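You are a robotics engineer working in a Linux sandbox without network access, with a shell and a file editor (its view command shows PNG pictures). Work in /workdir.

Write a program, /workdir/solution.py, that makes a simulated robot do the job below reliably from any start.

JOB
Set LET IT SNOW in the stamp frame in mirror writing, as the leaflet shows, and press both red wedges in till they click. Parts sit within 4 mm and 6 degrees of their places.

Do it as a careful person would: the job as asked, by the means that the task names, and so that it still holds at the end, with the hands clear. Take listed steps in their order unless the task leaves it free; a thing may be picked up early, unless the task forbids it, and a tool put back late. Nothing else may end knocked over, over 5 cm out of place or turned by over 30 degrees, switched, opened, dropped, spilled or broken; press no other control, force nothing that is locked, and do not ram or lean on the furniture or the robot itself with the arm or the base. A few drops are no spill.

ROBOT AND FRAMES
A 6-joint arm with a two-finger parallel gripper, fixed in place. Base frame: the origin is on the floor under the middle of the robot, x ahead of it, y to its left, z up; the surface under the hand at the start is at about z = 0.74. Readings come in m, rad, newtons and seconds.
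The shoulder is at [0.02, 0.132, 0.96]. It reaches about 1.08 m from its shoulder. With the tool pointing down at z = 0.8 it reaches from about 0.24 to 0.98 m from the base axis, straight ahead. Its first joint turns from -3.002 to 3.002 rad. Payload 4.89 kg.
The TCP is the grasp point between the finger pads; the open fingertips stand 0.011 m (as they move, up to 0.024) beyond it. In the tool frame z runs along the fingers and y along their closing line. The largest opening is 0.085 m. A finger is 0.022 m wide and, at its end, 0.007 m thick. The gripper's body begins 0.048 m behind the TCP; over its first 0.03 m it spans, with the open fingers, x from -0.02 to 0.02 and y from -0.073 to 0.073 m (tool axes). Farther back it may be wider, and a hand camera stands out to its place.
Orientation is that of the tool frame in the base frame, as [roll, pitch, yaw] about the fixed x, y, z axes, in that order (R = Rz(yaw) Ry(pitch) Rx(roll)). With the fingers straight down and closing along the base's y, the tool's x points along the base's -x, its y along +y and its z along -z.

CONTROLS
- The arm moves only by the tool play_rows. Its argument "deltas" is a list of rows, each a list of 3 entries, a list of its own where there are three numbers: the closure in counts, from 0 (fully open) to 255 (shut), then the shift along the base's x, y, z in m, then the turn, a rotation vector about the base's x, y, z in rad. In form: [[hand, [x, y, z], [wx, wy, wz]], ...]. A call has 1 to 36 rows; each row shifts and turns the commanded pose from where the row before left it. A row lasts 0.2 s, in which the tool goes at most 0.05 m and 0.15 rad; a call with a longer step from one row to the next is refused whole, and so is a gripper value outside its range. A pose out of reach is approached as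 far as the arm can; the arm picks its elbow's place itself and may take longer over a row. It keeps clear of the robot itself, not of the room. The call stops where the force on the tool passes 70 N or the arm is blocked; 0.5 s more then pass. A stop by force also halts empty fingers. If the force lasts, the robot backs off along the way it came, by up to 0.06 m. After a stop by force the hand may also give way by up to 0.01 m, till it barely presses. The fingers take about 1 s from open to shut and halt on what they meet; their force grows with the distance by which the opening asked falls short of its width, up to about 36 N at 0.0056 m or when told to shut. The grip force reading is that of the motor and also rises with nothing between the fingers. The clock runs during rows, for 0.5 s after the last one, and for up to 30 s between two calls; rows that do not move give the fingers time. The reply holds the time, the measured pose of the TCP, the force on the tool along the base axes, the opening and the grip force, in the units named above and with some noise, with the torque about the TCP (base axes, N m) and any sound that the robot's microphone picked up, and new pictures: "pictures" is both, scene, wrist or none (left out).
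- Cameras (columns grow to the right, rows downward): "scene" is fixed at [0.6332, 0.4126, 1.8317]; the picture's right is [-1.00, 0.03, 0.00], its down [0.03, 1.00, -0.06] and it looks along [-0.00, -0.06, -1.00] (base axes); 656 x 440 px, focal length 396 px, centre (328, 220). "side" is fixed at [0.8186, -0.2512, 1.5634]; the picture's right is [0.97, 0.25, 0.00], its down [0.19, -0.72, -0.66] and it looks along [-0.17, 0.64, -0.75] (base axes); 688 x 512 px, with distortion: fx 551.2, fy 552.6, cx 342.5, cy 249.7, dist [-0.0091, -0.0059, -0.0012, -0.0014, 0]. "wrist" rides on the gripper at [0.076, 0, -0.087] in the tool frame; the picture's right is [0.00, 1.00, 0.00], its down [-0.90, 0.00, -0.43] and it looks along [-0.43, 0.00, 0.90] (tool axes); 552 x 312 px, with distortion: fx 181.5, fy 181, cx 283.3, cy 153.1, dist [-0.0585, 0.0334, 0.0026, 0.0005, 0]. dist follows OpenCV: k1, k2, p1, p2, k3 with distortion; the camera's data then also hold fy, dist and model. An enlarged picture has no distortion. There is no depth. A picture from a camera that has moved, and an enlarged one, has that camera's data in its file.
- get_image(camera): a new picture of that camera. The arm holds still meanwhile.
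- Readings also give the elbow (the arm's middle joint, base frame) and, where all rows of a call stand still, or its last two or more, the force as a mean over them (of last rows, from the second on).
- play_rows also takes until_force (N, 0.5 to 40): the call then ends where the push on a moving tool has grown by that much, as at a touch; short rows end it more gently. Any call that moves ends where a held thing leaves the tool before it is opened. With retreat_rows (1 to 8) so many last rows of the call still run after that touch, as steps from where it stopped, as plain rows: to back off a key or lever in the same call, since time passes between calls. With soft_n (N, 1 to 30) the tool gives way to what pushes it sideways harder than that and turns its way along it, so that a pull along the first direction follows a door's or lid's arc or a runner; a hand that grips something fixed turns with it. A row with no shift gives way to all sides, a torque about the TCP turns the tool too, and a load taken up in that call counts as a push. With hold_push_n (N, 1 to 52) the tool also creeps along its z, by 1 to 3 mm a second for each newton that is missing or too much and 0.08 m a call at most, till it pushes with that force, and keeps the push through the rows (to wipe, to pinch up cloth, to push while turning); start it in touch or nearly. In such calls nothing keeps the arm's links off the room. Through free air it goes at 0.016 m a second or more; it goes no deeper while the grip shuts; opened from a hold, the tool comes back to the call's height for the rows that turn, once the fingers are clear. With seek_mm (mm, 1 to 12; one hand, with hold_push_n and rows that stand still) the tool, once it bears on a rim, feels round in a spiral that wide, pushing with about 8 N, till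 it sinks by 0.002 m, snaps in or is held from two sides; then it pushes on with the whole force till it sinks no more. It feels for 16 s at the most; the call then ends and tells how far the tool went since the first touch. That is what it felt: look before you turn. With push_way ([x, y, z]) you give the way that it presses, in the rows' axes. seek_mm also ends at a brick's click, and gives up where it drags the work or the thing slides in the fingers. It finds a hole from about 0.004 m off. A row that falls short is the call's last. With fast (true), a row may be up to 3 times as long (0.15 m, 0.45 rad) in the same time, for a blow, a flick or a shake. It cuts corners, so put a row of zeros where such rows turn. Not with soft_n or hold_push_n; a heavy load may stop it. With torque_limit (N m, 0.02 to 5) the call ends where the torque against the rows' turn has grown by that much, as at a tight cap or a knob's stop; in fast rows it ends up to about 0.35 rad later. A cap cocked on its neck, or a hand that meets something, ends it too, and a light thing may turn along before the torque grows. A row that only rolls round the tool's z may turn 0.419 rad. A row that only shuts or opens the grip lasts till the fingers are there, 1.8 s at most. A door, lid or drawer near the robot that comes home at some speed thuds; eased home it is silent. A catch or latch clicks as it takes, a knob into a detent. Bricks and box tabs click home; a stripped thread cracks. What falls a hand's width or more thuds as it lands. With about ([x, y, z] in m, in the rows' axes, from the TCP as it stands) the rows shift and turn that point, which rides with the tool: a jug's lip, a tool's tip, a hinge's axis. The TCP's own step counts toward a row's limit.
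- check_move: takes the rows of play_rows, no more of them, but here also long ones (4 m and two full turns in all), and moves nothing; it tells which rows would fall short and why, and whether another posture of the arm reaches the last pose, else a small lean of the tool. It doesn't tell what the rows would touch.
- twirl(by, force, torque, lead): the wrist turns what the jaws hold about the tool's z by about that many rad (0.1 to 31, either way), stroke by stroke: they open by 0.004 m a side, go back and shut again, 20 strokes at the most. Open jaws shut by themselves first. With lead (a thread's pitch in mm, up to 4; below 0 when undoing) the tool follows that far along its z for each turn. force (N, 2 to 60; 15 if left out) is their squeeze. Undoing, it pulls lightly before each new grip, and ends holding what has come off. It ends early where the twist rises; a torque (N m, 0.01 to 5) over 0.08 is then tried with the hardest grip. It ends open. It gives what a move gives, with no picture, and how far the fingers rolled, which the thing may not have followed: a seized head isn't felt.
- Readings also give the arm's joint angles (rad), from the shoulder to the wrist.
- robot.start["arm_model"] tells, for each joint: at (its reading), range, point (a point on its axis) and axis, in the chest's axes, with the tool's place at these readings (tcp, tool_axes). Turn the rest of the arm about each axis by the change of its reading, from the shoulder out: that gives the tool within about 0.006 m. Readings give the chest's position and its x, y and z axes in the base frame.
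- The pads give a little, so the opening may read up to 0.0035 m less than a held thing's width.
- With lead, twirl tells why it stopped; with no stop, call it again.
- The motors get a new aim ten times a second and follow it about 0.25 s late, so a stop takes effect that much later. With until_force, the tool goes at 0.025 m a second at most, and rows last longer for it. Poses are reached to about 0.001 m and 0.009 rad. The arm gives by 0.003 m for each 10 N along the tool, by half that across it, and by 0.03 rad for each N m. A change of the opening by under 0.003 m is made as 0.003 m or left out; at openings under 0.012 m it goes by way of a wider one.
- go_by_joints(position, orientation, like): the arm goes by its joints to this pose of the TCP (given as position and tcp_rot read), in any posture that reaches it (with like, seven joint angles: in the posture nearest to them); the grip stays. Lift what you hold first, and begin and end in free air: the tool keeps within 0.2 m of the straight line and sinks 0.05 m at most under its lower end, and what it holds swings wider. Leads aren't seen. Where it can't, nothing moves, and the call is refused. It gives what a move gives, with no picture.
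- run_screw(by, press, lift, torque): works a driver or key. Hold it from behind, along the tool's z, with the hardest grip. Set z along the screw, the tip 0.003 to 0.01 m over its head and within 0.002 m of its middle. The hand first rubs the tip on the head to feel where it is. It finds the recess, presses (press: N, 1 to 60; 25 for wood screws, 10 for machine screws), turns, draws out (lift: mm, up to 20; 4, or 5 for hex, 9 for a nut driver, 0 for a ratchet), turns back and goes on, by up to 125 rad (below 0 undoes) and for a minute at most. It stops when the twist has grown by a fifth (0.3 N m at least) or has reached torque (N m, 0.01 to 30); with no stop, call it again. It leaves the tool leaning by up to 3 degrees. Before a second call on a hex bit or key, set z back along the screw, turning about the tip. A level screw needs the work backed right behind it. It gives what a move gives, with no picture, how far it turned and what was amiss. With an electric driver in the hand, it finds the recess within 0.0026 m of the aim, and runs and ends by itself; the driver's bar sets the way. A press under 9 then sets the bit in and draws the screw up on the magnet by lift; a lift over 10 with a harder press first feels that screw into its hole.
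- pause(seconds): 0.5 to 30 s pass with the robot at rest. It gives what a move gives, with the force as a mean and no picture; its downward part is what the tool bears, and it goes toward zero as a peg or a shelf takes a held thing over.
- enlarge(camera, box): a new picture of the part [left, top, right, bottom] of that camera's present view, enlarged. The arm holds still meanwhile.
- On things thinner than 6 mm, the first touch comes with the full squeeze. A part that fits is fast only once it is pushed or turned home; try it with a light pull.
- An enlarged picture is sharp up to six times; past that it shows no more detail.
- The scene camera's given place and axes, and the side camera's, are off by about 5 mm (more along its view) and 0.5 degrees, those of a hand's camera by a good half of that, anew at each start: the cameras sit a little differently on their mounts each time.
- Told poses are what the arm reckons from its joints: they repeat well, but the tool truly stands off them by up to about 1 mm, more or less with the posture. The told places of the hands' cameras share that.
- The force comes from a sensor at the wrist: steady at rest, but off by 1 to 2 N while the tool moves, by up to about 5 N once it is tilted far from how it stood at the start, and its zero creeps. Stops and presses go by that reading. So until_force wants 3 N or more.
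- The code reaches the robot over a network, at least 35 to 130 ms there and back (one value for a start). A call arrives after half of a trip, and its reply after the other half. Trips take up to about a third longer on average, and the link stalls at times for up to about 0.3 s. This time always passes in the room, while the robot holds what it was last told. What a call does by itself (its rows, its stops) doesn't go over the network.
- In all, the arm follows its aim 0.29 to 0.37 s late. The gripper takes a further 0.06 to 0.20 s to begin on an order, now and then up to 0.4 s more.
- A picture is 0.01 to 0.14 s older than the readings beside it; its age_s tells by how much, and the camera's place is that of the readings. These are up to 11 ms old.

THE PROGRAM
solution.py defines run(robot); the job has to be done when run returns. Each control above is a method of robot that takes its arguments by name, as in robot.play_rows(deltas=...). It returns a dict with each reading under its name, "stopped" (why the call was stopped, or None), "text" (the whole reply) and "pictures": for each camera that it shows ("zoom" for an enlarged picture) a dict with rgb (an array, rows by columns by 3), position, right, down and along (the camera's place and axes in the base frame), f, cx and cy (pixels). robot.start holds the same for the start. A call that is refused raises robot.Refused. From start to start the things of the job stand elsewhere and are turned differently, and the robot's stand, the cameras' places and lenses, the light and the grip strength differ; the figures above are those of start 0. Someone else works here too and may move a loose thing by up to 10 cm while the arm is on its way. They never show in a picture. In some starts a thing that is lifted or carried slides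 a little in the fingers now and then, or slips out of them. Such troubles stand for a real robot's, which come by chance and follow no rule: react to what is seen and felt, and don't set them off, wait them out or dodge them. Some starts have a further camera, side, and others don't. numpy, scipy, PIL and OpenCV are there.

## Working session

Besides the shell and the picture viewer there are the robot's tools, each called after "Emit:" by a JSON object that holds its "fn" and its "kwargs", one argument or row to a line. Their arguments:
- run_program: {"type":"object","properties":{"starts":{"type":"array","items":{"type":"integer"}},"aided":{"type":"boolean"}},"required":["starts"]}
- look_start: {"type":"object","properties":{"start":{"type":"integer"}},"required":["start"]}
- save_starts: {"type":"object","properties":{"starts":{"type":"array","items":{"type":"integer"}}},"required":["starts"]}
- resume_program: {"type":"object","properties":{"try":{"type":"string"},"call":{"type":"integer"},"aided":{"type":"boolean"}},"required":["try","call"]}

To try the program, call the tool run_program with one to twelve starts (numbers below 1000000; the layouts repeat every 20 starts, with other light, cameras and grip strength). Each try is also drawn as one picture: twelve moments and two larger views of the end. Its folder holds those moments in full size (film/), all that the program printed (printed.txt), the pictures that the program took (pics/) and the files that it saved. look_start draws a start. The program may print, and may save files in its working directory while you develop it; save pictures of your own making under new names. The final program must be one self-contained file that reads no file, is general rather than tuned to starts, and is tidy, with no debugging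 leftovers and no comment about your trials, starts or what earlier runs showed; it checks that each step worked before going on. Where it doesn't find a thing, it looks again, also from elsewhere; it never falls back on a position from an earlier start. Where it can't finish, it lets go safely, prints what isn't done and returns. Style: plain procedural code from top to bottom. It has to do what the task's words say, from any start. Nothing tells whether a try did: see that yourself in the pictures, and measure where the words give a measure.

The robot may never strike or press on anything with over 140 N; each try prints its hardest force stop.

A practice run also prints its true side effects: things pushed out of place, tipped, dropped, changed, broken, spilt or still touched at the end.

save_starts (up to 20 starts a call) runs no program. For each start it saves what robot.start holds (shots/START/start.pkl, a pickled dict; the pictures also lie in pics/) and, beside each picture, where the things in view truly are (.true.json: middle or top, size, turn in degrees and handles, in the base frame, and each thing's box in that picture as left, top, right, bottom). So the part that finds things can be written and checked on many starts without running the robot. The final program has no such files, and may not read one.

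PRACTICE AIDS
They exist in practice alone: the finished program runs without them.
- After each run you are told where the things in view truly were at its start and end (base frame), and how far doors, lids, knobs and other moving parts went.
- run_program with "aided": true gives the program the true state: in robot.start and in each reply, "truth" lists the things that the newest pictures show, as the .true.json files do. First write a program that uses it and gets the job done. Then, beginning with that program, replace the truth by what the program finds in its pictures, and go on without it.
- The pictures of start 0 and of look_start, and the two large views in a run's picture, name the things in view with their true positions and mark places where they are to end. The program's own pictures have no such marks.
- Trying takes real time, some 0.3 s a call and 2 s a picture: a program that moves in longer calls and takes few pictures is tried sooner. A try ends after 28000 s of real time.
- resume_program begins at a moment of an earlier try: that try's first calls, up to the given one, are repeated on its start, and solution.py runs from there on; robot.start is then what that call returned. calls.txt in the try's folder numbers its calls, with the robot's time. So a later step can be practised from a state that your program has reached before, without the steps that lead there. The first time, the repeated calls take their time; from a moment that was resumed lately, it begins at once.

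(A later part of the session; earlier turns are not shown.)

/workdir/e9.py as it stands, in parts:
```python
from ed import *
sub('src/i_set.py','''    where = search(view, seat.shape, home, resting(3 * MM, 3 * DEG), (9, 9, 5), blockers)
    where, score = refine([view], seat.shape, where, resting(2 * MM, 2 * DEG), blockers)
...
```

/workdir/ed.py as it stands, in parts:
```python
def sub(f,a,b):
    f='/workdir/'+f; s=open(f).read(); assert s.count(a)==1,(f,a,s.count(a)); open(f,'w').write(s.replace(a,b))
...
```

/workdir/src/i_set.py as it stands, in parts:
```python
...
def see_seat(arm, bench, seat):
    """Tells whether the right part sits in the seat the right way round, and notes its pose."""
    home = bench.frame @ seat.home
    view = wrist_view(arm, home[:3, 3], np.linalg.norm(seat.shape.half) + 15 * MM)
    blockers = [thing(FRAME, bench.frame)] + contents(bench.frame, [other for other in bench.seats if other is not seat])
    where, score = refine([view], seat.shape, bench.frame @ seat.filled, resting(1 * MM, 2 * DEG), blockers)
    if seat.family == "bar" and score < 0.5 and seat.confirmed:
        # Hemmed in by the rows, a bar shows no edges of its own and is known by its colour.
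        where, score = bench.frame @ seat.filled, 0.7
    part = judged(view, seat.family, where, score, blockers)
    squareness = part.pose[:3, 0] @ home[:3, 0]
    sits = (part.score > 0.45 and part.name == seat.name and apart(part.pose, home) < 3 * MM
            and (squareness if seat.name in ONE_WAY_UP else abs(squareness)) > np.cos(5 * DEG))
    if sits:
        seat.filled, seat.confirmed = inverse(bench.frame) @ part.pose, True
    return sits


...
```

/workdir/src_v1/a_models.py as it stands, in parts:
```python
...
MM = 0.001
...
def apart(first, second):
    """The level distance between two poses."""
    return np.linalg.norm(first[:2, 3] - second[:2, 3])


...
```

```bash
cd /workdir && cat dbg.py drop.py t12.py ed.py build.py; ls; ls runs 2>/dev/null | tail -30
```

```text
# ======== development only ========
import warnings; warnings.simplefilter("ignore",UserWarning)
import time, functools, pickle, traceback
np.set_printoptions(precision=1,suppress=True,linewidth=200)
_G=SimpleNamespace(arm=None,bench=None,f=open("trace.txt","w"),views=[],truth=None)
def _log(*a): print("%6.1f"%(_G.arm.reply["clock"] if _G.arm else 0),*a,file=_G.f,flush=True)
def _p(T): return "[%.1f %.1f %.1f | %.1f %.1f %.1f]"%(*T[:3,3]/MM,*Rotation.from_matrix(T[:3,:3]).as_euler("xyz",degrees=True))
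def _wrap(name,after=None,before=None):
    f=globals()[name]
    @functools.wraps(f)
    def g(*a,**k):
        if a and hasattr(a[0],"robot"): _G.arm=a[0]
        if len(a)>1 and hasattr(a[1],"seats"): _G.bench=a[1]
        b=before(*a,**k) if before else None
        try: r=f(*a,**k)
        except Exception as e:
            if not getattr(e,"_seen",0): _log("!!",name,type(e).__name__,e,"#%d"%getattr(_G,"n",0)); e._seen=1; _G.sb=getattr(_G,"sb",0)+1; pickle.dump((_G.bench,{k:v for k,v in vars(_G.arm).items() if k not in("robot","reply")}),open("state%d.pkl"%_G.sb,"wb"))
            raise
        if after: after(r,b,*a,**k)
        return r
    globals()[name]=g
def _true(where):
    T=_G.truth or []
    if not T: return ""
    t=min(T,key=lambda t:np.linalg.norm(np.array(t["centre"])-where[:3,3]))
    return "vs %s d=%s yaw %.1f"%(t["name"],(where[:3,3]-t["centre"])/MM,(heading(where[:3,0])/DEG-t["yaw"]+90)%180-90)
_en=enlarged
def enlarged(arm,camera,corners):
    r=arm.robot.enlarge(camera=camera,box=[int(round(v)) for v in corners]); _G.truth=r.get("truth") or _G.truth; _G.n=getattr(_G,"n",0)+1; _G.pic=r["pictures"]["zoom"]
    return r["pictures"]["zoom"]
_rf=refine
def refine(views,shape,where,freedoms,blockers=()):
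    r=_rf(views,shape,where,freedoms,blockers); _G.score=r[1]; _G.last=(views[0].pose,shape,r[0]); return r
def _keep(tag,shape,where):
    _G.views.append((tag,_G.n,{k:(cv2.imencode(".jpg",v[...,::-1],[1,96])[1] if k=="rgb" else v) for k,v in _G.pic.items()},_G.last[0],[k for k in("STAMP","BLANK","BAR","WEDGE","FRAME") if globals()[k] is shape][0],where,_G.arm.tool,_G.arm.reply["grip_width"],_G.arm.table_colour,getattr(_G.bench,"frame",None),[s.filled for s in _G.bench.seats]))
    return "#%d"%_G.n
_wrap("sight_frame",lambda r,b,arm,bench:_log("sight",_p(bench.frame),arm.table_colour,_true(bench.frame)))
_wrap("touch_floor",lambda r,b,arm,bench:_log("floor",bench.frame[2,3]/MM))
_ls=least_squares
def least_squares(*a,**k):
    r=_ls(*a,**k); _log("calib n",len(r.fun)//12,"median %.2f max %.2f"%(np.median(np.abs(r.fun))/MM,np.abs(r.fun).max()/MM),r.x/MM); return r
_wrap("calibrate",lambda r,b,arm,bench:_log("calibrated",_p(bench.frame),_p(arm.mount),_true(bench.frame)))
_wrap("survey",lambda r,b,arm,bench,*a,**k:_log("survey",*["%s:%.2f"%(p.name[:3],p.score) for p in bench.parts],"trays",len(bench.trays),"leaflet",len(bench.leaflet),"stage",bench.stage/MM))
_wrap("fill",None,lambda arm,bench,seat:_log("== fill",seat.name,_p(seat.home)))
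_wrap("next_plan",lambda r,b,bench,part,seat:_log(" NO PLAN",_p(part.pose)) if r is None else _log(" plan %.1fs"%(time.process_time()-b),"grip",_p(r.grip),"cost %.1f w %.0f room %.1f wrist %.1f"%(r.cost,r.width/MM,room(bench,part,r.tool,r.width+PICK_PLAY)/MM,wrist_angle(r.tool)),"seat" if in_frame(bench,r.target[:3,3]) else "STAGE"),lambda *a:time.process_time())
_wrap("inspect",lambda r,b,arm,bench,part:_log(" inspect",_keep("inspect",part.shape,part.pose),part.name,"%.2f"%_G.best.score,_p(part.pose),"moved",(part.pose-b)[:3,3]/MM,_true(part.pose)),lambda arm,bench,part:part.pose)
_wrap("pick",lambda r,b,arm,*a:_log(" picked w %.1f"%(arm.reply["grip_width"]/MM),arm.reply["wrist_force"]))
_wrap("check_load",lambda r,b,arm,bench:_log(" load",_keep("load",arm.held.shape,arm.tool@arm.held.grip),"%.2f"%_G.score if r else "BAD","d",(arm.held.grip-b)[:3,3]/MM,rotvec_between(b,arm.held.grip)/DEG,_true(arm.tool@arm.held.grip)),lambda arm,bench:arm.held.grip)
_wrap("check_frame",lambda r,b,arm,bench:_log(" frame",_keep("frame",FRAME,bench.frame),"%.2f"%_G.score,"d",_p(inverse(b)@bench.frame)),lambda arm,bench:bench.frame)
def _feel(r,b,arm,goal,*a,**k):
    F=_G.bench.frame; R=F[:3,:3].T
    _log("  feel",r,"short",R@(goal-arm.tool)[:3,3]/MM,"F",R@arm.reply["wrist_force"],"held "+_p(inverse(F)@arm.tool@arm.held.grip) if arm.held else "tips %s"%(carry(inverse(F)@arm.tool,Z*fingertip(0))/MM))
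_wrap("feel",_feel)
_jd=judged
def judged(*a):
    r=_jd(*a); _G.part=r; return r
_bf=best_fit
def best_fit(*a):
    r=_bf(*a); _G.best=r; return r
def _seat(r,b,arm,bench,seat):
    tag=_keep("seat",seat.shape,_G.part.pose); t="%s %s %.2f/%.2f"%(seat.name,tag,_G.score,_G.part.score)
    if getattr(_G,"rev",None) is not None and r: _G.rev.append("%s%s:%.2f"%(seat.name[:2],tag,_G.part.score))
    else: _log(" seat",t,r,_G.part.name,_p(inverse(bench.frame@seat.home)@_G.part.pose),_true(_G.part.pose))
_wrap("see_seat",_seat)
def _rev0(*a): _G.rev=[]
def _rev(r,*a): _log("review",*_G.rev,"AMISS" if r else "",[s.name for s in r]); _G.rev=None
_wrap("review",_rev,_rev0)
def _stray(r,b,views,guess,floor,known,random):
    _G.strays=getattr(_G,"strays",0)+1
    pickle.dump(([dict(vars(v),rgb=v.rgb.astype(np.float16)) for v in views],guess.family,guess.pose,floor,known,r.pose,_G.truth,_G.bench.frame),open("stray%d.pkl"%_G.strays,"wb"))
    _log(" STRAY%d %.1fs"%(_G.strays,time.process_time()-b),guess.family,r.name,"%.2f"%r.score,_p(r.pose),_true(r.pose))
_wrap("find_stray",_stray,lambda *a:time.process_time())
_wrap("take"); _wrap("do_job"); _wrap("press_wedge")
def _play(r,b,arm,*a,**k):
    x={k:v for k,v in arm.reply.items() if "sound" in k or "hear" in k}
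    if x or (not r and "as much as was asked" not in str(arm.reply["stopped"])): _log("  play",r,x,arm.reply["stopped"],arm.reply["position"] if not r else "")
_wrap("play",_play)
_wrap("move")
def _scene(r,b,arm,*a):
    _G.scenes=getattr(_G,"scenes",0)+1
    pickle.dump((cv2.imencode(".jpg",np.uint8(np.clip(r.rgb[...,::-1]*100,0,255)),[1,97,cv2.IMWRITE_JPEG_SAMPLING_FACTOR,cv2.IMWRITE_JPEG_SAMPLING_FACTOR_444])[1],r.pose,r.f,r.centre,getattr(_G.bench,"frame",None)),open("scene%d.pkl"%_G.scenes,"wb"))
_wrap("scene_view",_scene)
_wrap("overview")
_run=run
def run(robot):
    try: _run(robot)
    except Exception: _log(traceback.format_exc()); print("CRASH")
    pickle.dump(_G.views,open("views.pkl","wb"))


# ======== development only: parts are let fall on the way, to practise recovery ========
_rng=np.random.default_rng()
_move=move
def move(arm,goal,step=0.04):
    if arm.held and step>0.03 and np.linalg.norm((goal-arm.aim)[:2,3])>0.08 and _rng.random()<0.3 and getattr(_G,"drops",0)<5:
        _G.drops=getattr(_G,"drops",0)+1
        P=path(arm.aim,goal,step); k=max(2,int(round(len(P)*_rng.uniform(0.3,1)**0.6))); P=P[:k]
        c=int((85.4*MM-arm.held.width-12*MM)/(0.334*MM))
        rows=[[255 if i<k-1 else c,(b-a)[:3,3].tolist(),rotvec_between(a,b).tolist()] for i,(a,b) in enumerate(zip([arm.aim]+P,P))]
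        take_readings(arm,arm.robot.play_rows(deltas=rows)); arm.aim=arm.tool
        arm.held.part.pose=arm.tool@arm.held.grip
        _log("DROP",arm.held.part.name,_p(inverse(_G.bench.frame)@arm.held.part.pose)); arm.closure=c; arm.held=None
        raise Setback("let fall")
    _move(arm,goal,step)
exec(open('/workdir/dev.py').read())
import sys,re
# replay seat checks of the last reviews
for r in sys.argv[1:]:
    V=views(r); frame=None; out=[]
    seats=make_seats(); top=0
    for n,v in V.items():
        if v.tag=='frame': frame=v.where
        if v.tag!='seat': continue
        k=int(np.argmin([apart(frame@s.home,v.where) for s in seats])); top=max(top,k); seat=seats[k]
        for s in seats[:top+1]: s.filled=s.home if s.filled is None else s.filled
        arm=SimpleNamespace(); bench=SimpleNamespace(frame=frame,seats=seats)
        wrist_view=lambda *a:v.view
        _j=judged
        def judged(*a):
            global P; P=_j(*a); return P
        ok=see_seat(arm,bench,seat); judged=_j
        out.append((seat.name+('2' if k==13 else ''),P.score,apart(P.pose,frame@seat.home)/MM,ok,n))
    for nm in ('bar','bar2','blank','wedge'): print(r,nm,np.round(np.sort([o[1] for o in out if o[0]==nm])[:12],2),'%.1f'%max([o[2] for o in out if o[0]==nm],default=0))
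    print('  stamps',[(o[0],round(o[1],2),o[4]) for o in sorted(out,key=lambda o:o[1]) if o[0] not in('bar','bar2','blank','wedge')][:5],'%.1f'%max(o[2] for o in out))
def sub(f,a,b):
    f='/workdir/'+f; s=open(f).read(); assert s.count(a)==1,(f,a,s.count(a)); open(f,'w').write(s.replace(a,b))
def put(f,start,end,new):
    f='/workdir/'+f; s=open(f).read(); assert s.count(start)==1,(f,start,s.count(start)); a=s.index(start); b=s.index(end,a+1) if end else len(s)
    open(f,'w').write(s[:a]+new+s[b:])
import glob,sys
files=sorted(glob.glob('/workdir/src/[a-y]_*.py'))
if len(sys.argv)>1 and sys.argv[1]=='final': files+=['/workdir/src/z_run.py']
else: files+=sys.argv[1:]
open('/workdir/solution.py','w').write(''.join(open(f).read() for f in files))
build.py
data
dbg.py
dev.py
drop.py
e1.py
e2.py
e3.py
e4.py
e5.py
e6.py
e7.py
e8.py
e9.py
ed.py
explib.py
mont.py
mount1.pkl
o1.txt
o2.txt
pics
runs
shots
show.py
solution.py
src
src_v1
start0
t1.py
t10.py
t11.py
t12.py
t2.py
t3.py
t4.py
t5.py
t6.py
t7.py
t8.py
t9.py
trace.txt
v1.py
v2.py
v3.py
v4.py
v5.py
x1.py
x2.py
x3.py
x4.py
013_start6
013_start7
014_start1
015_start1
016_start1
017_start1
018_start1
019_start4
020_start0
020_start16
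020_start2
021_start2
022_start23
022_start25
022_start26
022_start27
022_start28
022_start29
022_start30
022_start31
022_start32
022_start33
022_start34
022_start35
023_start40
023_start41
023_start44
023_start57
023_start58
023_start59
```

```bash
cd /workdir && python3 - <<'E'
from ed import *
sub('src/i_set.py','''    sits = (part.score > 0.45 and part.name == seat.name and apart(part.pose, home) < 3 * MM''','''    sits = (part.score > (0.3 if seat.confirmed else 0.45) and part.name == seat.name and apart(part.pose, home) < 3 * MM''')
E
python3 build.py src/z_run.py dbg.py drop.py && python3 -c "import solution"
```

```text
(no output)
```

Emit:
{"fn": "run_program", "kwargs": {
  "starts": [40,41,44,57,58,59],
  "aided": true
}}

```text
start 40: the program ran to its end; ended at 1060 s after 769 calls; force stops 0; side effects: none; picture: runs/024_start40/film.png
truly, at the start (base frame, m): stamp frame middle [0.642, 0.411, 0.749], turned 132.0 degrees; letter l stamp middle [0.482, 0.471, 0.759], turned -106.0 degrees; letter e stamp middle [0.843, 0.279, 0.759], turned -177.0 degrees; letter t stamp middle [0.371, 0.577, 0.759], turned 4.0 degrees; blank spacer middle [0.829, 0.205, 0.757], turned -161.0 degrees; letter i stamp middle [0.837, 0.407, 0.754], turned -48.0 degrees; letter t stamp middle [0.407, 0.611, 0.759], turned -127.0 degrees; snowflake stamp middle [0.534, 0.573, 0.759], turned -37.0 degrees; letter s stamp middle [0.871, 0.1, 0.759], turned -69.0 degrees; letter n stamp middle [0.438, 0.659, 0.759], turned -150.0 degrees; letter o stamp middle [0.823, 0.138, 0.759], turned 11.0 degrees; letter w stamp middle [0.454, 0.59, 0.759], turned -134.0 degrees; snowflake stamp middle [0.894, 0.146, 0.759], turned -152.0 degrees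; spacing bar middle [0.51, 0.722, 0.752], turned 139.0 degrees; spacing bar middle [0.948, 0.258, 0.752], turned -44.0 degrees; locking wedge middle [0.617, 0.625, 0.753], turned -51.0 degrees
truly, at the end (base frame, m): stamp frame middle [0.642, 0.411, 0.749], turned 132.0 degrees; letter l stamp middle [0.57, 0.428, 0.76], turned 132.0 degrees; letter e stamp middle [0.586, 0.41, 0.76], turned 132.0 degrees; letter t stamp middle [0.651, 0.337, 0.76], turned 132.0 degrees; blank spacer middle [0.618, 0.375, 0.758], turned 132.0 degrees; letter i stamp middle [0.634, 0.357, 0.76], turned -48.0 degrees; letter t stamp middle [0.602, 0.393, 0.76], turned 132.0 degrees; snowflake stamp middle [0.606, 0.46, 0.76], turned -48.0 degrees; letter s stamp middle [0.622, 0.442, 0.76], turned -48.0 degrees; letter n stamp middle [0.638, 0.424, 0.76], turned 132.0 degrees; letter o stamp middle [0.654, 0.407, 0.76], turned -48.0 degrees; letter w stamp middle [0.67, 0.389, 0.76], turned 132.0 degrees; snowflake stamp middle [0.686, 0.37, 0.76], turned 132.0 degrees; spacing bar middle [0.665, 0.432, 0.754], turned -48.0 degrees; spacing bar middle [0.629, 0.399, 0.754], turned -48.0 degrees; locking wedge middle [0.702, 0.416, 0.758], turned 132.0 degrees
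Setback: let fall.
Setback: let fall.
Setback: let fall.
Setback: let fall.
Setback: let fall.
LET IT SNOW is set and both wedges have clicked.

start 41: the program ran to its end; ended at 1462 s after 881 calls; force stops 0; side effects: none; picture: runs/024_start41/film.png
truly, at the start (base frame, m): stamp frame middle [0.612, -0.171, 0.749], turned -62.0 degrees; letter l stamp middle [0.547, 0.06, 0.759], turned 11.0 degrees; letter e stamp middle [0.526, -0.384, 0.759], turned 175.0 degrees; letter t stamp middle [0.632, 0.178, 0.759], turned 84.0 degrees; blank spacer middle [0.639, -0.33, 0.757], turned -131.0 degrees; letter i stamp middle [0.559, -0.524, 0.759], turned -101.0 degrees; letter t stamp middle [0.578, 0.172, 0.759], turned 144.0 degrees; snowflake stamp middle [0.504, 0.086, 0.759], turned 89.0 degrees; letter s stamp middle [0.538, -0.48, 0.759], turned -102.0 degrees; letter n stamp middle [0.523, 0.161, 0.759], turned -106.0 degrees; letter o stamp middle [0.581, -0.369, 0.759], turned 62.0 degrees; letter w stamp middle [0.653, 0.129, 0.759], turned 76.0 degrees; snowflake stamp middle [0.52, -0.326, 0.759], turned -88.0 degrees; spacing bar middle [0.699, 0.124, 0.752], turned -92.0 degrees; spacing bar middle [0.699, -0.453, 0.752], turned -90.0 degrees; locking wedge middle [0.565, 0.11, 0.753], turned -36.0 degrees
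truly, at the end (base frame, m): stamp frame middle [0.612, -0.171, 0.749], turned -62.0 degrees; letter l stamp middle [0.677, -0.206, 0.76], turned -62.0 degrees; letter e stamp middle [0.666, -0.184, 0.76], turned -62.0 degrees; letter t stamp middle [0.655, -0.163, 0.76], turned -62.0 degrees; blank spacer middle [0.644, -0.142, 0.758], turned -62.0 degrees; letter i stamp middle [0.632, -0.121, 0.76], turned -62.0 degrees; letter t stamp middle [0.621, -0.099, 0.76], turned -62.0 degrees; snowflake stamp middle [0.578, -0.121, 0.76], turned 118.0 degrees; letter s stamp middle [0.624, -0.207, 0.76], turned -62.0 degrees; letter n stamp middle [0.612, -0.186, 0.76], turned 118.0 degrees; letter o stamp middle [0.601, -0.165, 0.76], turned -62.0 degrees; letter w stamp middle [0.59, -0.143, 0.76], turned -62.0 degrees; snowflake stamp middle [0.635, -0.228, 0.76], turned -62.0 degrees; spacing bar middle [0.628, -0.163, 0.754], turned 118.0 degrees; spacing bar middle [0.585, -0.186, 0.754], turned -62.0 degrees; locking wedge middle [0.552, -0.162, 0.758], turned 118.0 degrees
Setback: let fall.
Setback: the stamp slipped out of the fingers.
Setback: the arm did not get where it was sent (None).
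Setback: let fall.
Setback: let fall.
Setback: the arm did not get where it was sent (None).
Setback: let fall.
LET IT SNOW is set and both wedges have clicked.

start 44: the program ran to its end; ended at 920 s after 642 calls; force stops 0; side effects: none; picture: runs/024_start44/film.png
truly, at the start (base frame, m): stamp frame middle [0.641, 0.465, 0.749], turned -100.0 degrees; letter l stamp middle [0.388, 0.678, 0.759], turned 102.0 degrees; letter e stamp middle [0.831, 0.15, 0.759], turned -154.0 degrees; letter t stamp middle [0.487, 0.599, 0.759], turned -125.0 degrees; blank spacer middle [0.752, 0.198, 0.757], turned 137.0 degrees; letter i stamp middle [0.788, 0.256, 0.759], turned -38.0 degrees; letter t stamp middle [0.42, 0.719, 0.759], turned -3.0 degrees; snowflake stamp middle [0.496, 0.657, 0.759], turned 71.0 degrees; letter s stamp middle [0.731, 0.29, 0.759], turned -109.0 degrees; letter n stamp middle [0.332, 0.64, 0.759], turned 154.0 degrees; letter o stamp middle [0.782, 0.325, 0.759], turned -45.0 degrees; letter w stamp middle [0.449, 0.673, 0.759], turned 134.0 degrees; snowflake stamp middle [0.689, 0.249, 0.759], turned -177.0 degrees; spacing bar middle [0.48, 0.737, 0.752], turned -43.0 degrees; spacing bar middle [0.895, 0.301, 0.752], turned -48.0 degrees; locking wedge middle [0.555, 0.657, 0.757], turned 47.0 degrees
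truly, at the end (base frame, m): stamp frame middle [0.642, 0.465, 0.749], turned -100.0 degrees; letter l stamp middle [0.673, 0.398, 0.76], turned -100.0 degrees; letter e stamp middle [0.677, 0.421, 0.76], turned -100.0 degrees; letter t stamp middle [0.681, 0.445, 0.76], turned -100.0 degrees; blank spacer middle [0.685, 0.469, 0.758], turned -100.0 degrees; letter i stamp middle [0.689, 0.492, 0.76], turned 80.0 degrees; letter t stamp middle [0.693, 0.517, 0.76], turned -100.0 degrees; snowflake stamp middle [0.646, 0.525, 0.76], turned 80.0 degrees; letter s stamp middle [0.629, 0.429, 0.76], turned -100.0 degrees; letter n stamp middle [0.633, 0.453, 0.76], turned -100.0 degrees; letter o stamp middle [0.637, 0.477, 0.76], turned 80.0 degrees; letter w stamp middle [0.642, 0.501, 0.76], turned -100.0 degrees; snowflake stamp middle [0.625, 0.406, 0.76], turned -100.0 degrees; spacing bar middle [0.612, 0.47, 0.754], turned -100.0 degrees; spacing bar middle [0.659, 0.462, 0.754], turned 80.0 degrees; locking wedge middle [0.587, 0.438, 0.758], turned 80.0 degrees
Setback: let fall.
Setback: let fall.
Setback: let fall.
Setback: let fall.
Setback: let fall.
LET IT SNOW is set and both wedges have clicked.

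start 57: the program ran to its end; ended at 1023 s after 853 calls; force stops 0; side effects: none; picture: runs/024_start57/film.png
truly, at the start (base frame, m): stamp frame middle [0.571, 0.415, 0.749], turned -45.0 degrees; letter l stamp middle [0.361, 0.523, 0.759], turned 31.0 degrees; letter e stamp middle [0.874, 0.206, 0.759], turned -159.0 degrees; letter t stamp middle [0.444, 0.567, 0.759], turned -80.0 degrees; blank spacer middle [0.783, 0.122, 0.757], turned -112.0 degrees; letter i stamp middle [0.766, 0.239, 0.759], turned 52.0 degrees; letter t stamp middle [0.298, 0.639, 0.759], turned -72.0 degrees; snowflake stamp middle [0.428, 0.641, 0.759], turned 89.0 degrees; letter s stamp middle [0.805, 0.183, 0.759], turned 1.0 degrees; letter n stamp middle [0.444, 0.495, 0.759], turned -48.0 degrees; letter o stamp middle [0.834, 0.243, 0.759], turned -74.0 degrees; letter w stamp middle [0.374, 0.589, 0.759], turned 32.0 degrees; snowflake stamp middle [0.684, 0.285, 0.759], turned -6.0 degrees; spacing bar middle [0.453, 0.677, 0.752], turned -45.0 degrees; spacing bar middle [0.851, 0.301, 0.752], turned -40.0 degrees; locking wedge middle [0.512, 0.558, 0.753], turned 49.0 degrees
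truly, at the end (base frame, m): stamp frame middle [0.571, 0.415, 0.749], turned -45.0 degrees; letter l stamp middle [0.644, 0.401, 0.76], turned -45.0 degrees; letter e stamp middle [0.627, 0.418, 0.76], turned -45.0 degrees; letter t stamp middle [0.609, 0.435, 0.76], turned -45.0 degrees; blank spacer middle [0.592, 0.452, 0.758], turned -45.0 degrees; letter i stamp middle [0.575, 0.469, 0.76], turned -45.0 degrees; letter t stamp middle [0.558, 0.486, 0.76], turned -44.0 degrees; snowflake stamp middle [0.428, 0.641, 0.759], turned 89.0 degrees; letter s stamp middle [0.805, 0.183, 0.759], turned 1.0 degrees; letter n stamp middle [0.444, 0.495, 0.759], turned -48.0 degrees; letter o stamp middle [0.834, 0.243, 0.759], turned -74.0 degrees; letter w stamp middle [0.374, 0.589, 0.759], turned 32.0 degrees; snowflake stamp middle [0.684, 0.285, 0.759], turned -6.0 degrees; spacing bar middle [0.584, 0.427, 0.755], turned 136.0 degrees; spacing bar middle [0.851, 0.301, 0.752], turned -40.0 degrees; locking wedge middle [0.512, 0.558, 0.753], turned 49.0 degrees
Setback: let fall.
Setback: the frame has been moved.
Setback: let fall.
Setback: let fall.
Setback: let fall.
Setback: the bar does not sit in its place.
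Setback: the frame has been moved.
Setback: there is no room to grip the bar.
Setback: there is no room to grip the bar.
Setback: the frame has been moved.
Setback: there is no room to grip the bar.
Setback: there is no room to grip the bar.
Setback: the frame has been moved.
Setback: there is no room to grip the bar.
Setback: there is no room to grip the bar.
Setback: there is no room to grip the bar.
Setback: there is no room to grip the bar.
Setback: there is no room to grip the bar.
Setback: there is no room to grip the bar.
Setback: there is no room to grip the bar.
Not done: the bar is not in its place; the snowflake is not in its place; the S is not in its place; the N is not in its place; the O is not in its place; the W is not in its place; the snowflake is not in its place; the bar is not in its place; the wedge is not in its place; the wedge is not in its place; a wedge has not clicked; a wedge has not clicked.

start 58: the program ran to its end; ended at 1024 s after 702 calls; force stops 0; side effects: none; picture: runs/024_start58/film.png
truly, at the start (base frame, m): stamp frame middle [0.671, 0.417, 0.749], turned -137.0 degrees; letter l stamp middle [0.531, 0.583, 0.759], turned 0.0 degrees; letter e stamp middle [0.83, 0.076, 0.759], turned -109.0 degrees; letter t stamp middle [0.436, 0.717, 0.759], turned -131.0 degrees; blank spacer middle [0.803, 0.129, 0.757], turned -79.0 degrees; letter i stamp middle [0.841, 0.182, 0.759], turned 54.0 degrees; letter t stamp middle [0.426, 0.578, 0.759], turned 175.0 degrees; snowflake stamp middle [0.587, 0.53, 0.754], turned 157.0 degrees; letter s stamp middle [0.877, 0.138, 0.759], turned 52.0 degrees; letter n stamp middle [0.466, 0.499, 0.759], turned 59.0 degrees; letter o stamp middle [0.788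, 0.276, 0.759], turned -38.0 degrees; letter w stamp middle [0.372, 0.632, 0.759], turned 162.0 degrees; snowflake stamp middle [0.696, 0.194, 0.759], turned 135.0 degrees; spacing bar middle [0.505, 0.652, 0.752], turned 66.0 degrees; spacing bar middle [0.903, 0.264, 0.752], turned -42.0 degrees; locking wedge middle [0.552, 0.479, 0.748], turned 64.0 degrees
truly, at the end (base frame, m): stamp frame middle [0.671, 0.417, 0.749], turned -137.0 degrees; letter l stamp middle [0.655, 0.345, 0.76], turned -137.0 degrees; letter e stamp middle [0.673, 0.361, 0.76], turned -137.0 degrees; letter t stamp middle [0.744, 0.428, 0.76], turned -137.0 degrees; blank spacer middle [0.708, 0.394, 0.758], turned 43.0 degrees; letter i stamp middle [0.726, 0.411, 0.76], turned 43.0 degrees; letter t stamp middle [0.69, 0.377, 0.76], turned -137.0 degrees; snowflake stamp middle [0.622, 0.38, 0.76], turned -137.0 degrees; letter s stamp middle [0.64, 0.396, 0.76], turned 43.0 degrees; letter n stamp middle [0.657, 0.412, 0.76], turned 43.0 degrees; letter o stamp middle [0.675, 0.429, 0.76], turned 43.0 degrees; letter w stamp middle [0.692, 0.445, 0.76], turned -137.0 degrees; snowflake stamp middle [0.711, 0.463, 0.76], turned -137.0 degrees; spacing bar middle [0.65, 0.44, 0.754], turned 43.0 degrees; spacing bar middle [0.684, 0.404, 0.754], turned 43.0 degrees; locking wedge middle [0.611, 0.428, 0.758], turned 43.0 degrees
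Setback: the L did not come to lie between the fingers.
Setback: let fall.
Setback: let fall.
Setback: let fall.
Setback: let fall.
Setback: let fall.
LET IT SNOW is set and both wedges have clicked.

start 59: the program ran to its end; ended at 1125 s after 804 calls; force stops 0; side effects: none; picture: runs/024_start59/film.png
truly, at the start (base frame, m): stamp frame middle [0.676, 0.357, 0.749], turned -28.0 degrees; letter l stamp middle [0.445, 0.517, 0.759], turned 81.0 degrees; letter e stamp middle [0.92, 0.097, 0.759], turned -41.0 degrees; letter t stamp middle [0.448, 0.585, 0.759], turned 99.0 degrees; blank spacer middle [0.84, 0.106, 0.757], turned -104.0 degrees; letter i stamp middle [0.869, 0.147, 0.759], turned -43.0 degrees; letter t stamp middle [0.383, 0.536, 0.759], turned -47.0 degrees; snowflake stamp middle [0.555, 0.467, 0.759], turned -80.0 degrees; letter s stamp middle [0.863, 0.038, 0.759], turned -46.0 degrees; letter n stamp middle [0.487, 0.436, 0.759], turned -46.0 degrees; letter o stamp middle [0.852, 0.197, 0.759], turned -179.0 degrees; letter w stamp middle [0.525, 0.54, 0.759], turned 119.0 degrees; snowflake stamp middle [0.811, 0.163, 0.759], turned 100.0 degrees; spacing bar middle [0.523, 0.609, 0.752], turned -44.0 degrees; spacing bar middle [0.931, 0.182, 0.752], turned -44.0 degrees; locking wedge middle [0.508, 0.496, 0.753], turned -64.0 degrees
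truly, at the end (base frame, m): stamp frame middle [0.676, 0.358, 0.749], turned -28.0 degrees; letter l stamp middle [0.75, 0.366, 0.76], turned -28.0 degrees; letter e stamp middle [0.729, 0.377, 0.76], turned -28.0 degrees; letter t stamp middle [0.708, 0.389, 0.76], turned -28.0 degrees; blank spacer middle [0.686, 0.4, 0.758], turned -27.0 degrees; letter i stamp middle [0.665, 0.411, 0.76], turned -28.0 degrees; letter t stamp middle [0.644, 0.422, 0.76], turned -28.0 degrees; snowflake stamp middle [0.728, 0.324, 0.76], turned -28.0 degrees; letter s stamp middle [0.706, 0.335, 0.76], turned -28.0 degrees; letter n stamp middle [0.685, 0.346, 0.76], turned -28.0 degrees; letter o stamp middle [0.664, 0.358, 0.76], turned 152.0 degrees; letter w stamp middle [0.642, 0.369, 0.76], turned -28.0 degrees; snowflake stamp middle [0.62, 0.38, 0.76], turned 152.0 degrees; spacing bar middle [0.685, 0.373, 0.754], turned -28.0 degrees; spacing bar middle [0.662, 0.331, 0.754], turned -28.0 degrees; locking wedge middle [0.686, 0.298, 0.758], turned 152.0 degrees
Setback: let fall.
Setback: let fall.
Setback: let fall.
Setback: let fall.
Setback: the N did not come to lie between the fingers.
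Setback: let fall.
LET IT SNOW is set and both wedges have clicked.
```

```bash
cd /workdir/runs && grep -n -E "DROP|!!|STRAY|NO PLAN|review|survey|== fill" 024_start57/trace.txt | cut -c1-220 | head -60
```

```text
7:  49.5 survey N:0.99 W:0.99 L:0.99 T:0.99 E:0.96 O:0.96 I:0.95 T:0.94 S:0.92 sno:0.91 sno:0.88 bla:0.84 bar:0.98 bar:0.94 wed:0.98 wed:0.90 trays 2 leaflet 1 stage [467.9 254.6 739.5]
8:  49.5 review  []
9:  49.5 == fill L [61.2 42.0 12.5 | 0.0 0.0 0.0]
21:  89.0 == fill E [37.2 42.0 12.5 | 0.0 0.0 0.0]
33: 118.9 == fill T [13.2 42.0 12.5 | 0.0 0.0 0.0]
45: 146.1 == fill blank [-10.8 42.0 12.0 | 0.0 0.0 0.0]
51: 162.7 DROP blank [10.9 34.4 53.9 | 0.1 -0.2 7.1]
52: 162.7 !! fill Setback let fall #39
55: 176.6 !! survey Setback the frame has been moved #59
58: 186.3 survey N:0.99 W:0.98 T:0.96 O:0.96 I:0.95 S:0.92 sno:0.91 sno:0.89 bla:0.84 bar:0.98 bar:0.94 wed:0.98 wed:0.90 trays 2 leaflet 1 stage [452.8 320.4 739.5]
60: 213.1  STRAY1 2.7s blank blank 0.79 [596.8 382.8 760.5 | 90.6 -0.1 -28.6] vs blank spacer d=[-1.2  0.8 -0.5] yaw 0.4
67: 243.2 survey N:0.99 W:0.98 O:0.96 T:0.96 I:0.95 S:0.93 sno:0.91 sno:0.88 bla:0.70 bar:0.98 bar:0.94 wed:0.98 wed:0.90 trays 2 leaflet 1 stage [368.4 329.  739.5]
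69: 258.2 review L#95:0.93 E#96:0.83 T#97:0.70  []
70: 258.2 == fill blank [-10.8 42.0 12.0 | 0.0 0.0 0.0]
72: 272.5  STRAY2 2.9s blank blank 0.79 [453.6 320.2 754.4 | 90.2 -0.2 -59.9] vs blank spacer d=[-1.4  0.2 -0.6] yaw 0.1
90: 333.5 == fill I [-34.8 42.0 12.5 | 0.0 0.0 0.0]
102: 363.9 == fill T [-60.0 42.0 12.5 | 0.0 0.0 0.0]
108: 380.5 DROP T [-169.3 13.0 55.5 | -0.1 0.1 -10.7]
109: 380.5 !! fill Setback let fall #111
112: 397.0 survey N:0.99 W:0.99 O:0.96 T:0.94 S:0.93 sno:0.91 sno:0.89 bar:0.98 bar:0.94 wed:0.98 wed:0.90 trays 2 leaflet 1 stage [467.8 254.9 739.5]
114: 407.4 review L#133:0.93 E#134:0.83 T#135:0.85 bl#136:0.98 I#137:0.87  []
115: 407.4 == fill T [-60.0 42.0 12.5 | 0.0 0.0 0.0]
126: 434.9 == fill bar [0.0 18.0 7.5 | 0.0 0.0 0.0]
132: 456.9 DROP bar [-14.1 3.1 50.0 | 0.3 0.3 7.1]
133: 456.9 !! fill Setback let fall #142
136: 471.1 survey N:0.99 W:0.99 O:0.96 S:0.94 sno:0.91 sno:0.89 bar:0.94 bar:0.83 wed:0.98 wed:0.90 trays 2 leaflet 1 stage [468.  255.2 739.5]
138: 501.5  STRAY3 3.0s bar bar 0.86 [548.4 422.3 761.7 | -90.5 5.9 -37.3] vs spacing bar d=[-1.6  0.3 -0.3] yaw -0.3
143: 521.3 DROP bar [33.6 -167.9 53.5 | -89.5 0.5 68.2]
144: 521.3 !! do_job Setback let fall #166
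147: 532.8 survey N:0.99 W:0.98 O:0.96 S:0.92 sno:0.91 sno:0.88 bar:0.94 bar:0.84 wed:0.98 wed:0.90 trays 2 leaflet 1 stage [368.8 328.9 739.5]
149: 546.5 review L#188:0.92 E#189:0.85 T#190:0.85 bl#191:0.98 I#192:0.87 T#193:0.93  []
150: 546.5 == fill bar [0.0 18.0 7.5 | 0.0 0.0 0.0]
151: 546.5  NO PLAN [480.4 280.4 748.5 | 90.0 0.0 20.3]
168: 598.5 review L#199:1.00 E#200:1.00 T#201:1.00 bl#202:0.99 I#203:0.97 T#204:0.99 AMISS ['bar']
169: 598.5 !! fill Setback the bar does not sit in its place #209
172: 612.1 !! survey Setback the frame has been moved #229
175: 624.5 survey N:0.99 W:0.99 O:0.96 S:0.92 sno:0.91 sno:0.88 bar:0.94 wed:0.98 wed:0.89 trays 2 leaflet 1 stage [467.6 254.9 739.5]
182: 643.7 review L#251:1.00 E#252:1.00 T#253:1.00 bl#254:1.00 I#255:1.00 T#256:0.99 AMISS ['bar']
183: 646.8 survey N:0.99 W:0.99 O:0.96 S:0.92 sno:0.91 sno:0.88 bar:0.94 bar:0.83 wed:0.98 wed:0.89 trays 2 leaflet 1 stage [468.1 255.1 739.5]
184: 646.8  NO PLAN [584.6 429.1 753.0 | 0.0 0.0 135.6]
186: 661.5  NO PLAN [585.2 428.4 753.0 | 0.0 0.0 135.8]
187: 661.5 !! take Setback there is no room to grip the bar #271
190: 675.1 survey N:0.99 W:0.98 O:0.96 S:0.92 sno:0.91 sno:0.89 bar:0.95 bar:0.89 wed:0.98 wed:0.89 trays 2 leaflet 1 stage [452.7 320.1 739.5]
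191: 675.1  NO PLAN [584.1 428.5 753.0 | 0.0 0.0 135.6]
193: 688.5  NO PLAN [583.8 430.0 753.0 | 0.0 0.0 135.7]
194: 688.5 !! take Setback there is no room to grip the bar #292
197: 704.8 !! survey Setback the frame has been moved #312
200: 716.8 survey N:0.99 W:0.99 O:0.96 S:0.92 sno:0.91 sno:0.89 bar:0.94 bar:0.83 wed:0.98 wed:0.89 trays 2 leaflet 1 stage [467.5 254.7 739.5]
201: 716.8  NO PLAN [584.0 428.8 753.0 | 0.0 0.0 135.6]
203: 730.3  NO PLAN [583.8 429.9 753.0 | 0.0 0.0 135.7]
204: 730.3 !! take Setback there is no room to grip the bar #333
207: 743.8 survey N:0.99 W:0.98 O:0.96 S:0.92 sno:0.91 sno:0.88 bar:0.94 bar:0.89 wed:0.98 wed:0.89 trays 2 leaflet 1 stage [452.7 320.3 739.5]
208: 743.8  NO PLAN [584.1 428.7 753.0 | 0.0 0.0 135.6]
210: 757.8  NO PLAN [583.9 429.9 753.0 | 0.0 0.0 135.7]
211: 757.8 !! take Setback there is no room to grip the bar #354
214: 775.0 !! survey Setback the frame has been moved #374
217: 788.2 survey N:0.99 W:0.99 O:0.96 S:0.92 sno:0.91 sno:0.89 bar:0.94 bar:0.88 wed:0.98 wed:0.89 trays 2 leaflet 1 stage [468.1 254.9 739.5]
218: 788.2  NO PLAN [585.0 428.6 753.0 | 0.0 0.0 135.6]
220: 802.6  NO PLAN [584.0 429.8 753.0 | 0.0 0.0 135.7]
221: 802.6 !! take Setback there is no room to grip the bar #395
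```

```bash
cd /workdir/runs && head -22 024_start58/trace.txt | cut -c1-260; echo; grep -n -B6 -A2 "did not get where" 024_start41/trace.txt | cut -c1-260
```

```text
  10.1 sight [669.5 417.5 746.0 | 0.0 0.0 -136.5] [155.1 152.3 143.2] vs stamp frame d=[-1.5  0.5 -3. ] yaw 0.5
  20.1   feel True short [ 0.3  0.4 -9.5] F [-0.2 -0.1  0.7] tips [-0.3 -0.3 -0.5]
  21.7 floor 745.7888821217782
  45.1 calib n 6 median 0.13 max 1.23 [ 0.2  1.9 -1.3 -1.4 -5.8  7.8  1.6 -0.3 -8.9]
  45.1 calibrated [671.1 417.2 745.8 | 0.0 0.0 -137.0] [76.1 0.4 -88.3 | -25.5 -0.1 90.5] vs stamp frame d=[ 0.1  0.2 -3.2] yaw -0.0
  45.1  frame #17 0.84 d [-0.2 0.0 0.0 | 0.0 0.0 0.1]
  52.7 survey L:0.99 T:0.99 W:0.98 N:0.98 sno:0.96 sno:0.95 O:0.94 S:0.94 I:0.92 E:0.81 T:0.79 bla:0.93 bar:0.98 bar:0.82 wed:0.97 wed:0.80 trays 2 leaflet 1 stage [497.9 298.9 739.8]
  52.7 review  []
  52.7 == fill L [61.2 42.0 12.5 | 0.0 0.0 0.0]
  52.7  plan 0.1s grip [0.0 0.0 25.7 | -180.0 0.0 -90.0] cost 0.7 w 24 room 9.7 wrist -0.9 seat
  66.2  inspect #27 L 0.97 [531.2 583.7 757.1 | 0.0 0.0 0.2] moved [0.9 1.4 0. ] vs letter l stamp d=[ 0.2  0.7 -1.9] yaw 0.2
  66.2  plan 0.1s grip [-0.0 -0.0 25.7 | 180.0 0.0 -90.0] cost 0.7 w 24 room 9.8 wrist -0.9 seat
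  73.7   feel False short [-0.1 -0.1 -0.3] F [ 0.1 -0.1 -0.1] tips [ -11.4 -217.2   13.1]
  77.5 !! pick Setback the L did not come to lie between the fingers #27
  90.5 sight [671.1 417.2 745.8 | 0.0 0.0 -137.1] [141.  138.6 130.6] vs stamp frame d=[ 0.1  0.2 -3.2] yaw -0.1
  90.5  frame #38 0.83 d [0.1 0.0 0.0 | 0.0 0.0 0.1]
  94.5 survey T:0.99 W:0.98 N:0.97 O:0.97 sno:0.95 sno:0.95 S:0.94 I:0.94 T:0.79 E:0.79 L:0.77 bla:0.92 bar:0.98 bar:0.82 wed:0.96 wed:0.79 trays 2 leaflet 1 stage [497.6 298.7 739.8]
  94.5 review  []
  94.5 == fill L [61.2 42.0 12.5 | 0.0 0.0 0.0]
  94.5  plan 0.1s grip [0.0 0.0 25.7 | -180.0 0.0 -90.0] cost 0.7 w 24 room 7.2 wrist -0.8 seat
 106.8  inspect #48 L 0.96 [581.2 636.2 757.1 | 0.0 0.0 -2.2] moved [1.4 1.4 0. ] vs letter l stamp d=[ 0.2  0.2 -1.9] yaw -0.2
 106.8  plan 0.1s grip [0.0 0.0 25.7 | 180.0 0.0 -90.0] cost 0.7 w 24 room 7.2 wrist -0.8 seat

77- 300.5 sight [611.4 -171.3 745.9 | 0.0 0.0 -62.1] [116.2 122.5 117.2] vs stamp frame d=[-0.6 -0.3 -3.1] yaw -0.1
78- 300.5  frame #82 0.89 d [-0.0 -0.2 0.0 | 0.0 0.0 0.0]
79- 332.9  STRAY3 3.0s stamp L 0.33 [468.0 -149.0 774.4 | 67.4 -12.6 -116.6] vs letter i stamp d=[ 4.   1.  20.4] yaw 4.4
80- 351.4  STRAY4 3.1s stamp snowflake 0.16 [525.6 -323.7 782.4 | -71.8 10.1 92.8] vs snowflake stamp d=[ 5.6  2.3 23.4] yaw 0.8
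81- 369.3  STRAY5 2.9s stamp stamp 0.07 [151.7 -242.3 781.2 | 170.0 0.2 179.7] vs letter i stamp d=[-312.3  -92.3   27.2] yaw -59.3
82- 375.8   play False {} None [0.163, -0.1807, 0.8759]
83: 375.8 !! move Setback the arm did not get where it was sent (None) #100
84- 388.9 sight [611.7 -171.5 745.9 | 0.0 0.0 -62.1] [112.2 118.5 113.1] vs stamp frame d=[-0.3 -0.5 -3.1] yaw -0.1
85- 388.9  frame #111 0.88 d [-0.2 -0.2 0.0 | 0.0 0.0 -0.0]
--
207- 940.2  load #239 0.80 d [ 0.6  0.1 -1.5] [-0.  -0.9  0. ] vs letter o stamp d=[ 0.  -0.2  1.9] yaw -0.1
208- 944.2   feel True short [ 0.  -0.3 -9.4] F [-0.2  0.8  1.4] held [-64.0 -148.1 10.4 | 89.9 -0.0 -57.9]
209- 984.0  STRAY16 3.0s stamp stamp 0.16 [447.8 -193.0 779.9 | 115.7 5.8 -30.5] vs letter o stamp d=[ -2.2 -10.   24.9] yaw 89.5
210-1001.5  STRAY17 2.9s stamp stamp 0.08 [151.5 -237.8 782.1 | -89.9 70.4 -90.3] vs letter o stamp d=[-298.5  -54.8   27.1] yaw 29.7
211-1023.4  STRAY18 3.0s stamp L 0.31 [620.8 -209.6 778.7 | -60.2 2.7 -60.6] vs letter s stamp d=[-3.2 -2.6 18.7] yaw 1.4
212-1037.5   play False {} None [0.241, 0.1023, 0.8762]
213:1037.5 !! move Setback the arm did not get where it was sent (None) #257
214-1046.0 sight [611.5 -171.3 745.9 | 0.0 0.0 -62.1] [116.9 123.4 118.1] vs stamp frame d=[-0.5 -0.3 -3.1] yaw -0.1
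215-1046.0  frame #268 0.86 d [-0.5 -0.1 0.0 | 0.0 0.0 -0.1]
```

```bash
cd /workdir/runs && sed -n 150,182p 024_start57/trace.txt | cut -c1-240; echo; sed -n 56,82p 024_start41/trace.txt | cut -c1-240; grep -c STRAY 024_start41/trace.txt
```

```text
 546.5 == fill bar [0.0 18.0 7.5 | 0.0 0.0 0.0]
 546.5  NO PLAN [480.4 280.4 748.5 | 90.0 0.0 20.3]
 548.9  inspect #194 bar 0.83 [480.3 282.4 747.0 | 0.0 0.0 20.3] moved [-0.1  1.9 -1.5] vs spacing bar d=[-0.7  2.4 -2. ] yaw 0.3
 548.9  plan 0.2s grip [0.0 0.0 21.1 | -180.0 0.0 -180.0] cost 0.7 w 18 room 4.3 wrist -0.0 seat
 556.6   feel False short [-0.6 -0.2 -0.2] F [0.1 0.4 0.2] tips [  30.1 -156.9   -1.4]
 558.3  picked w 14.7 [0.5, 0.2, 0.2]
 562.7  frame #195 0.81 d [0.3 0.0 0.0 | 0.0 0.0 -0.1]
 562.7  load #196 0.60 d [-0.2  1.3  1.1] [-0.  -1.9  0. ] vs spacing bar d=[ 0.1  1.6 -3.5] yaw 0.6
 567.5   feel False short [-0.8 -0.6 -0.8] F [0.  0.1 2.6] held [0.9 1.7 8.8 | 0.1 -0.3 0.1]
 577.8   feel True short [ 0.2 -0.3 -3.4] F [0.4 0.4 0.4] tips [ -0.3 -17.8  11.4]
 581.1   feel False short [-0.4  0.9 -0.8] F [ 0.1 -0.8  2.7] tips [ 0.1  5.3 12.2]
 585.9  seat bar #197 0.30/0.30 False bar [0.6 -0.2 0.0 | 0.0 0.0 0.1] vs spacing bar d=[-1.5  0.1 -2. ] yaw -0.4
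 588.7  frame #198 0.89 d [-0.3 0.1 0.0 | 0.0 0.0 0.0]
 588.7  seat bar #205 0.33/0.33 False bar [-0.1 0.1 0.0 | 0.0 0.0 0.3] vs spacing bar d=[-2.   1.1 -2. ] yaw -0.3
 592.6  frame #206 0.85 d [0.2 0.0 0.0 | 0.0 0.0 0.0]
 592.6  seat bar #207 0.23/0.23 False bar [0.6 -0.5 0.0 | 0.0 0.0 -0.1] vs spacing bar d=[-1.7  0.1 -2. ] yaw -0.6
 598.5  frame #208 0.84 d [0.1 -0.1 0.0 | 0.0 0.0 -0.0]
 598.5  seat bar #209 0.18/0.18 False bar [0.8 0.7 0.0 | 0.0 0.0 0.1] vs spacing bar d=[-0.8  0.6 -2. ] yaw -0.4
 598.5 review L#199:1.00 E#200:1.00 T#201:1.00 bl#202:0.99 I#203:0.97 T#204:0.99 AMISS ['bar']
 598.5 !! fill Setback the bar does not sit in its place #209
 608.4 sight [569.4 415.2 745.5 | 0.0 0.0 135.4] [107.7 110.  103.8] vs stamp frame d=[-1.6  0.2 -3.5] yaw 0.4
 608.4  frame #220 0.67 d [0.1 0.1 0.0 | 0.0 0.0 0.0]
 612.1 !! survey Setback the frame has been moved #229
 621.2 sight [569.6 415.4 745.5 | 0.0 0.0 -44.5] [110.3 112.9 106.4] vs stamp frame d=[-1.4  0.4 -3.5] yaw 0.5
 621.2  frame #240 0.90 d [-0.1 -0.4 0.0 | 0.0 0.0 0.1]
 624.5 survey N:0.99 W:0.99 O:0.96 S:0.92 sno:0.91 sno:0.88 bar:0.94 wed:0.98 wed:0.89 trays 2 leaflet 1 stage [467.6 254.9 739.5]
 633.9  frame #250 0.89 d [0.3 0.5 0.0 | 0.0 0.0 -0.1]
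 633.9  seat bar #257 0.23/0.23 False bar [-0.2 -0.1 0.0 | 0.0 0.0 0.2] vs spacing bar d=[-1.8  1.1 -2. ] yaw -0.4
 637.8  frame #258 0.86 d [-0.1 -0.3 0.0 | 0.0 0.0 0.1]
 637.8  seat bar #259 0.43/0.43 False bar [0.4 0.8 0.0 | 0.0 0.0 -1.2] vs spacing bar d=[-1.1  1.2 -2. ] yaw -1.7
 643.7  frame #260 0.86 d [0.0 0.3 0.0 | 0.0 0.0 0.1]
 643.7  seat bar #261 0.16/0.16 False bar [0.9 0.7 0.0 | 0.0 0.0 0.1] vs spacing bar d=[-0.6  1.  -2. ] yaw -0.3
 643.7 review L#251:1.00 E#252:1.00 T#253:1.00 bl#254:1.00 I#255:1.00 T#256:0.99 AMISS ['bar']

 200.7   feel True short [0.2 3.7 0.1] F [-0.6 -1.1  0.2] held [-10.4 42.2 13.7 | -0.1 0.0 179.9]
 206.2  seat blank #45 0.92/0.92 True blank [-0.2 0.1 0.0 | 0.0 0.0 -0.1] vs blank spacer d=[ 0.1  0.4 -0.1] yaw -0.2
 206.2 == fill I [-34.8 42.0 12.5 | 0.0 0.0 0.0]
 206.2  plan 0.1s grip [-0.0 0.0 25.2 | -180.0 0.0 0.0] cost 0.7 w 30 room 9.8 wrist 0.8 seat
 210.2  inspect #46 I 0.98 [558.9 -523.9 757.2 | 0.0 0.0 -101.0] moved [0.6 0.4 0. ] vs letter i stamp d=[-0.1  0.1 -1.8] yaw 0.0
 210.2  plan 0.2s grip [0.0 0.0 25.2 | 180.0 0.0 180.0] cost 0.7 w 30 room 9.7 wrist 0.8 seat
 217.2   feel False short [-0.6 -0.1 -0.2] F [0.6 0.3 0.4] tips [ 287.9 -211.    12.5]
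 219.0  picked w 30.1 [0.5, -0.2, 0.5]
 224.3 DROP I [-36.3 40.2 55.1 | -0.2 0.1 0.2]
 224.3 !! fill Setback let fall #46
 235.5 sight [611.7 -171.1 745.9 | 0.0 0.0 -62.1] [117.  123.4 118.2] vs stamp frame d=[-0.3 -0.1 -3.1] yaw -0.1
 235.5  frame #57 0.89 d [0.1 -0.2 0.0 | 0.0 0.0 0.0]
 238.8 survey sno:1.00 T:0.99 W:0.99 N:0.98 S:0.96 O:0.96 sno:0.79 sta:0.71 bar:0.95 bar:0.93 wed:0.99 wed:0.80 trays 2 leaflet 1 stage [ 450.5 -184.   739.9]
 238.8  plan 0.8s grip [0.0 0.0 28.2 | -90.0 0.0 90.0] cost 0.7 w 24 room 13.0 wrist -0.9 STAGE
 267.1  STRAY2 3.2s stamp stamp 0.55 [607.7 -160.8 760.9 | -90.5 -0.1 116.4] vs letter i stamp d=[ 0.7  0.2 -0.1] yaw 0.4
 267.1  inspect #70 stamp 0.00 [607.7 -160.8 760.9 | -90.5 -0.1 116.4] moved [-0.2  0.2  0.1] vs letter i stamp d=[ 0.7  0.2 -0.1] yaw 0.4
 267.1  plan 0.8s grip [0.0 0.0 28.2 | 90.0 0.0 90.0] cost 0.7 w 24 room 14.0 wrist -1.0 STAGE
 282.8   feel False short [-0.6  0.6  0.7] F [0.4 0.6 0.8] tips [-10.3   0.9  18.3]
 284.6  picked w 23.9 [0.8, -0.1, 0.9]
 288.8  load #71 0.87 d [ 0.9  0.2 -1. ] [0.  0.4 0. ] vs letter i stamp d=[0.3 0.  1.2] yaw 0.2
 290.1 !! play Setback the stamp slipped out of the fingers #71
 300.5 sight [611.4 -171.3 745.9 | 0.0 0.0 -62.1] [116.2 122.5 117.2] vs stamp frame d=[-0.6 -0.3 -3.1] yaw -0.1
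 300.5  frame #82 0.89 d [-0.0 -0.2 0.0 | 0.0 0.0 0.0]
 332.9  STRAY3 3.0s stamp L 0.33 [468.0 -149.0 774.4 | 67.4 -12.6 -116.6] vs letter i stamp d=[ 4.   1.  20.4] yaw 4.4
 351.4  STRAY4 3.1s stamp snowflake 0.16 [525.6 -323.7 782.4 | -71.8 10.1 92.8] vs snowflake stamp d=[ 5.6  2.3 23.4] yaw 0.8
 369.3  STRAY5 2.9s stamp stamp 0.07 [151.7 -242.3 781.2 | 170.0 0.2 179.7] vs letter i stamp d=[-312.3  -92.3   27.2] yaw -59.3
 375.8   play False {} None [0.163, -0.1807, 0.8759]
20
```

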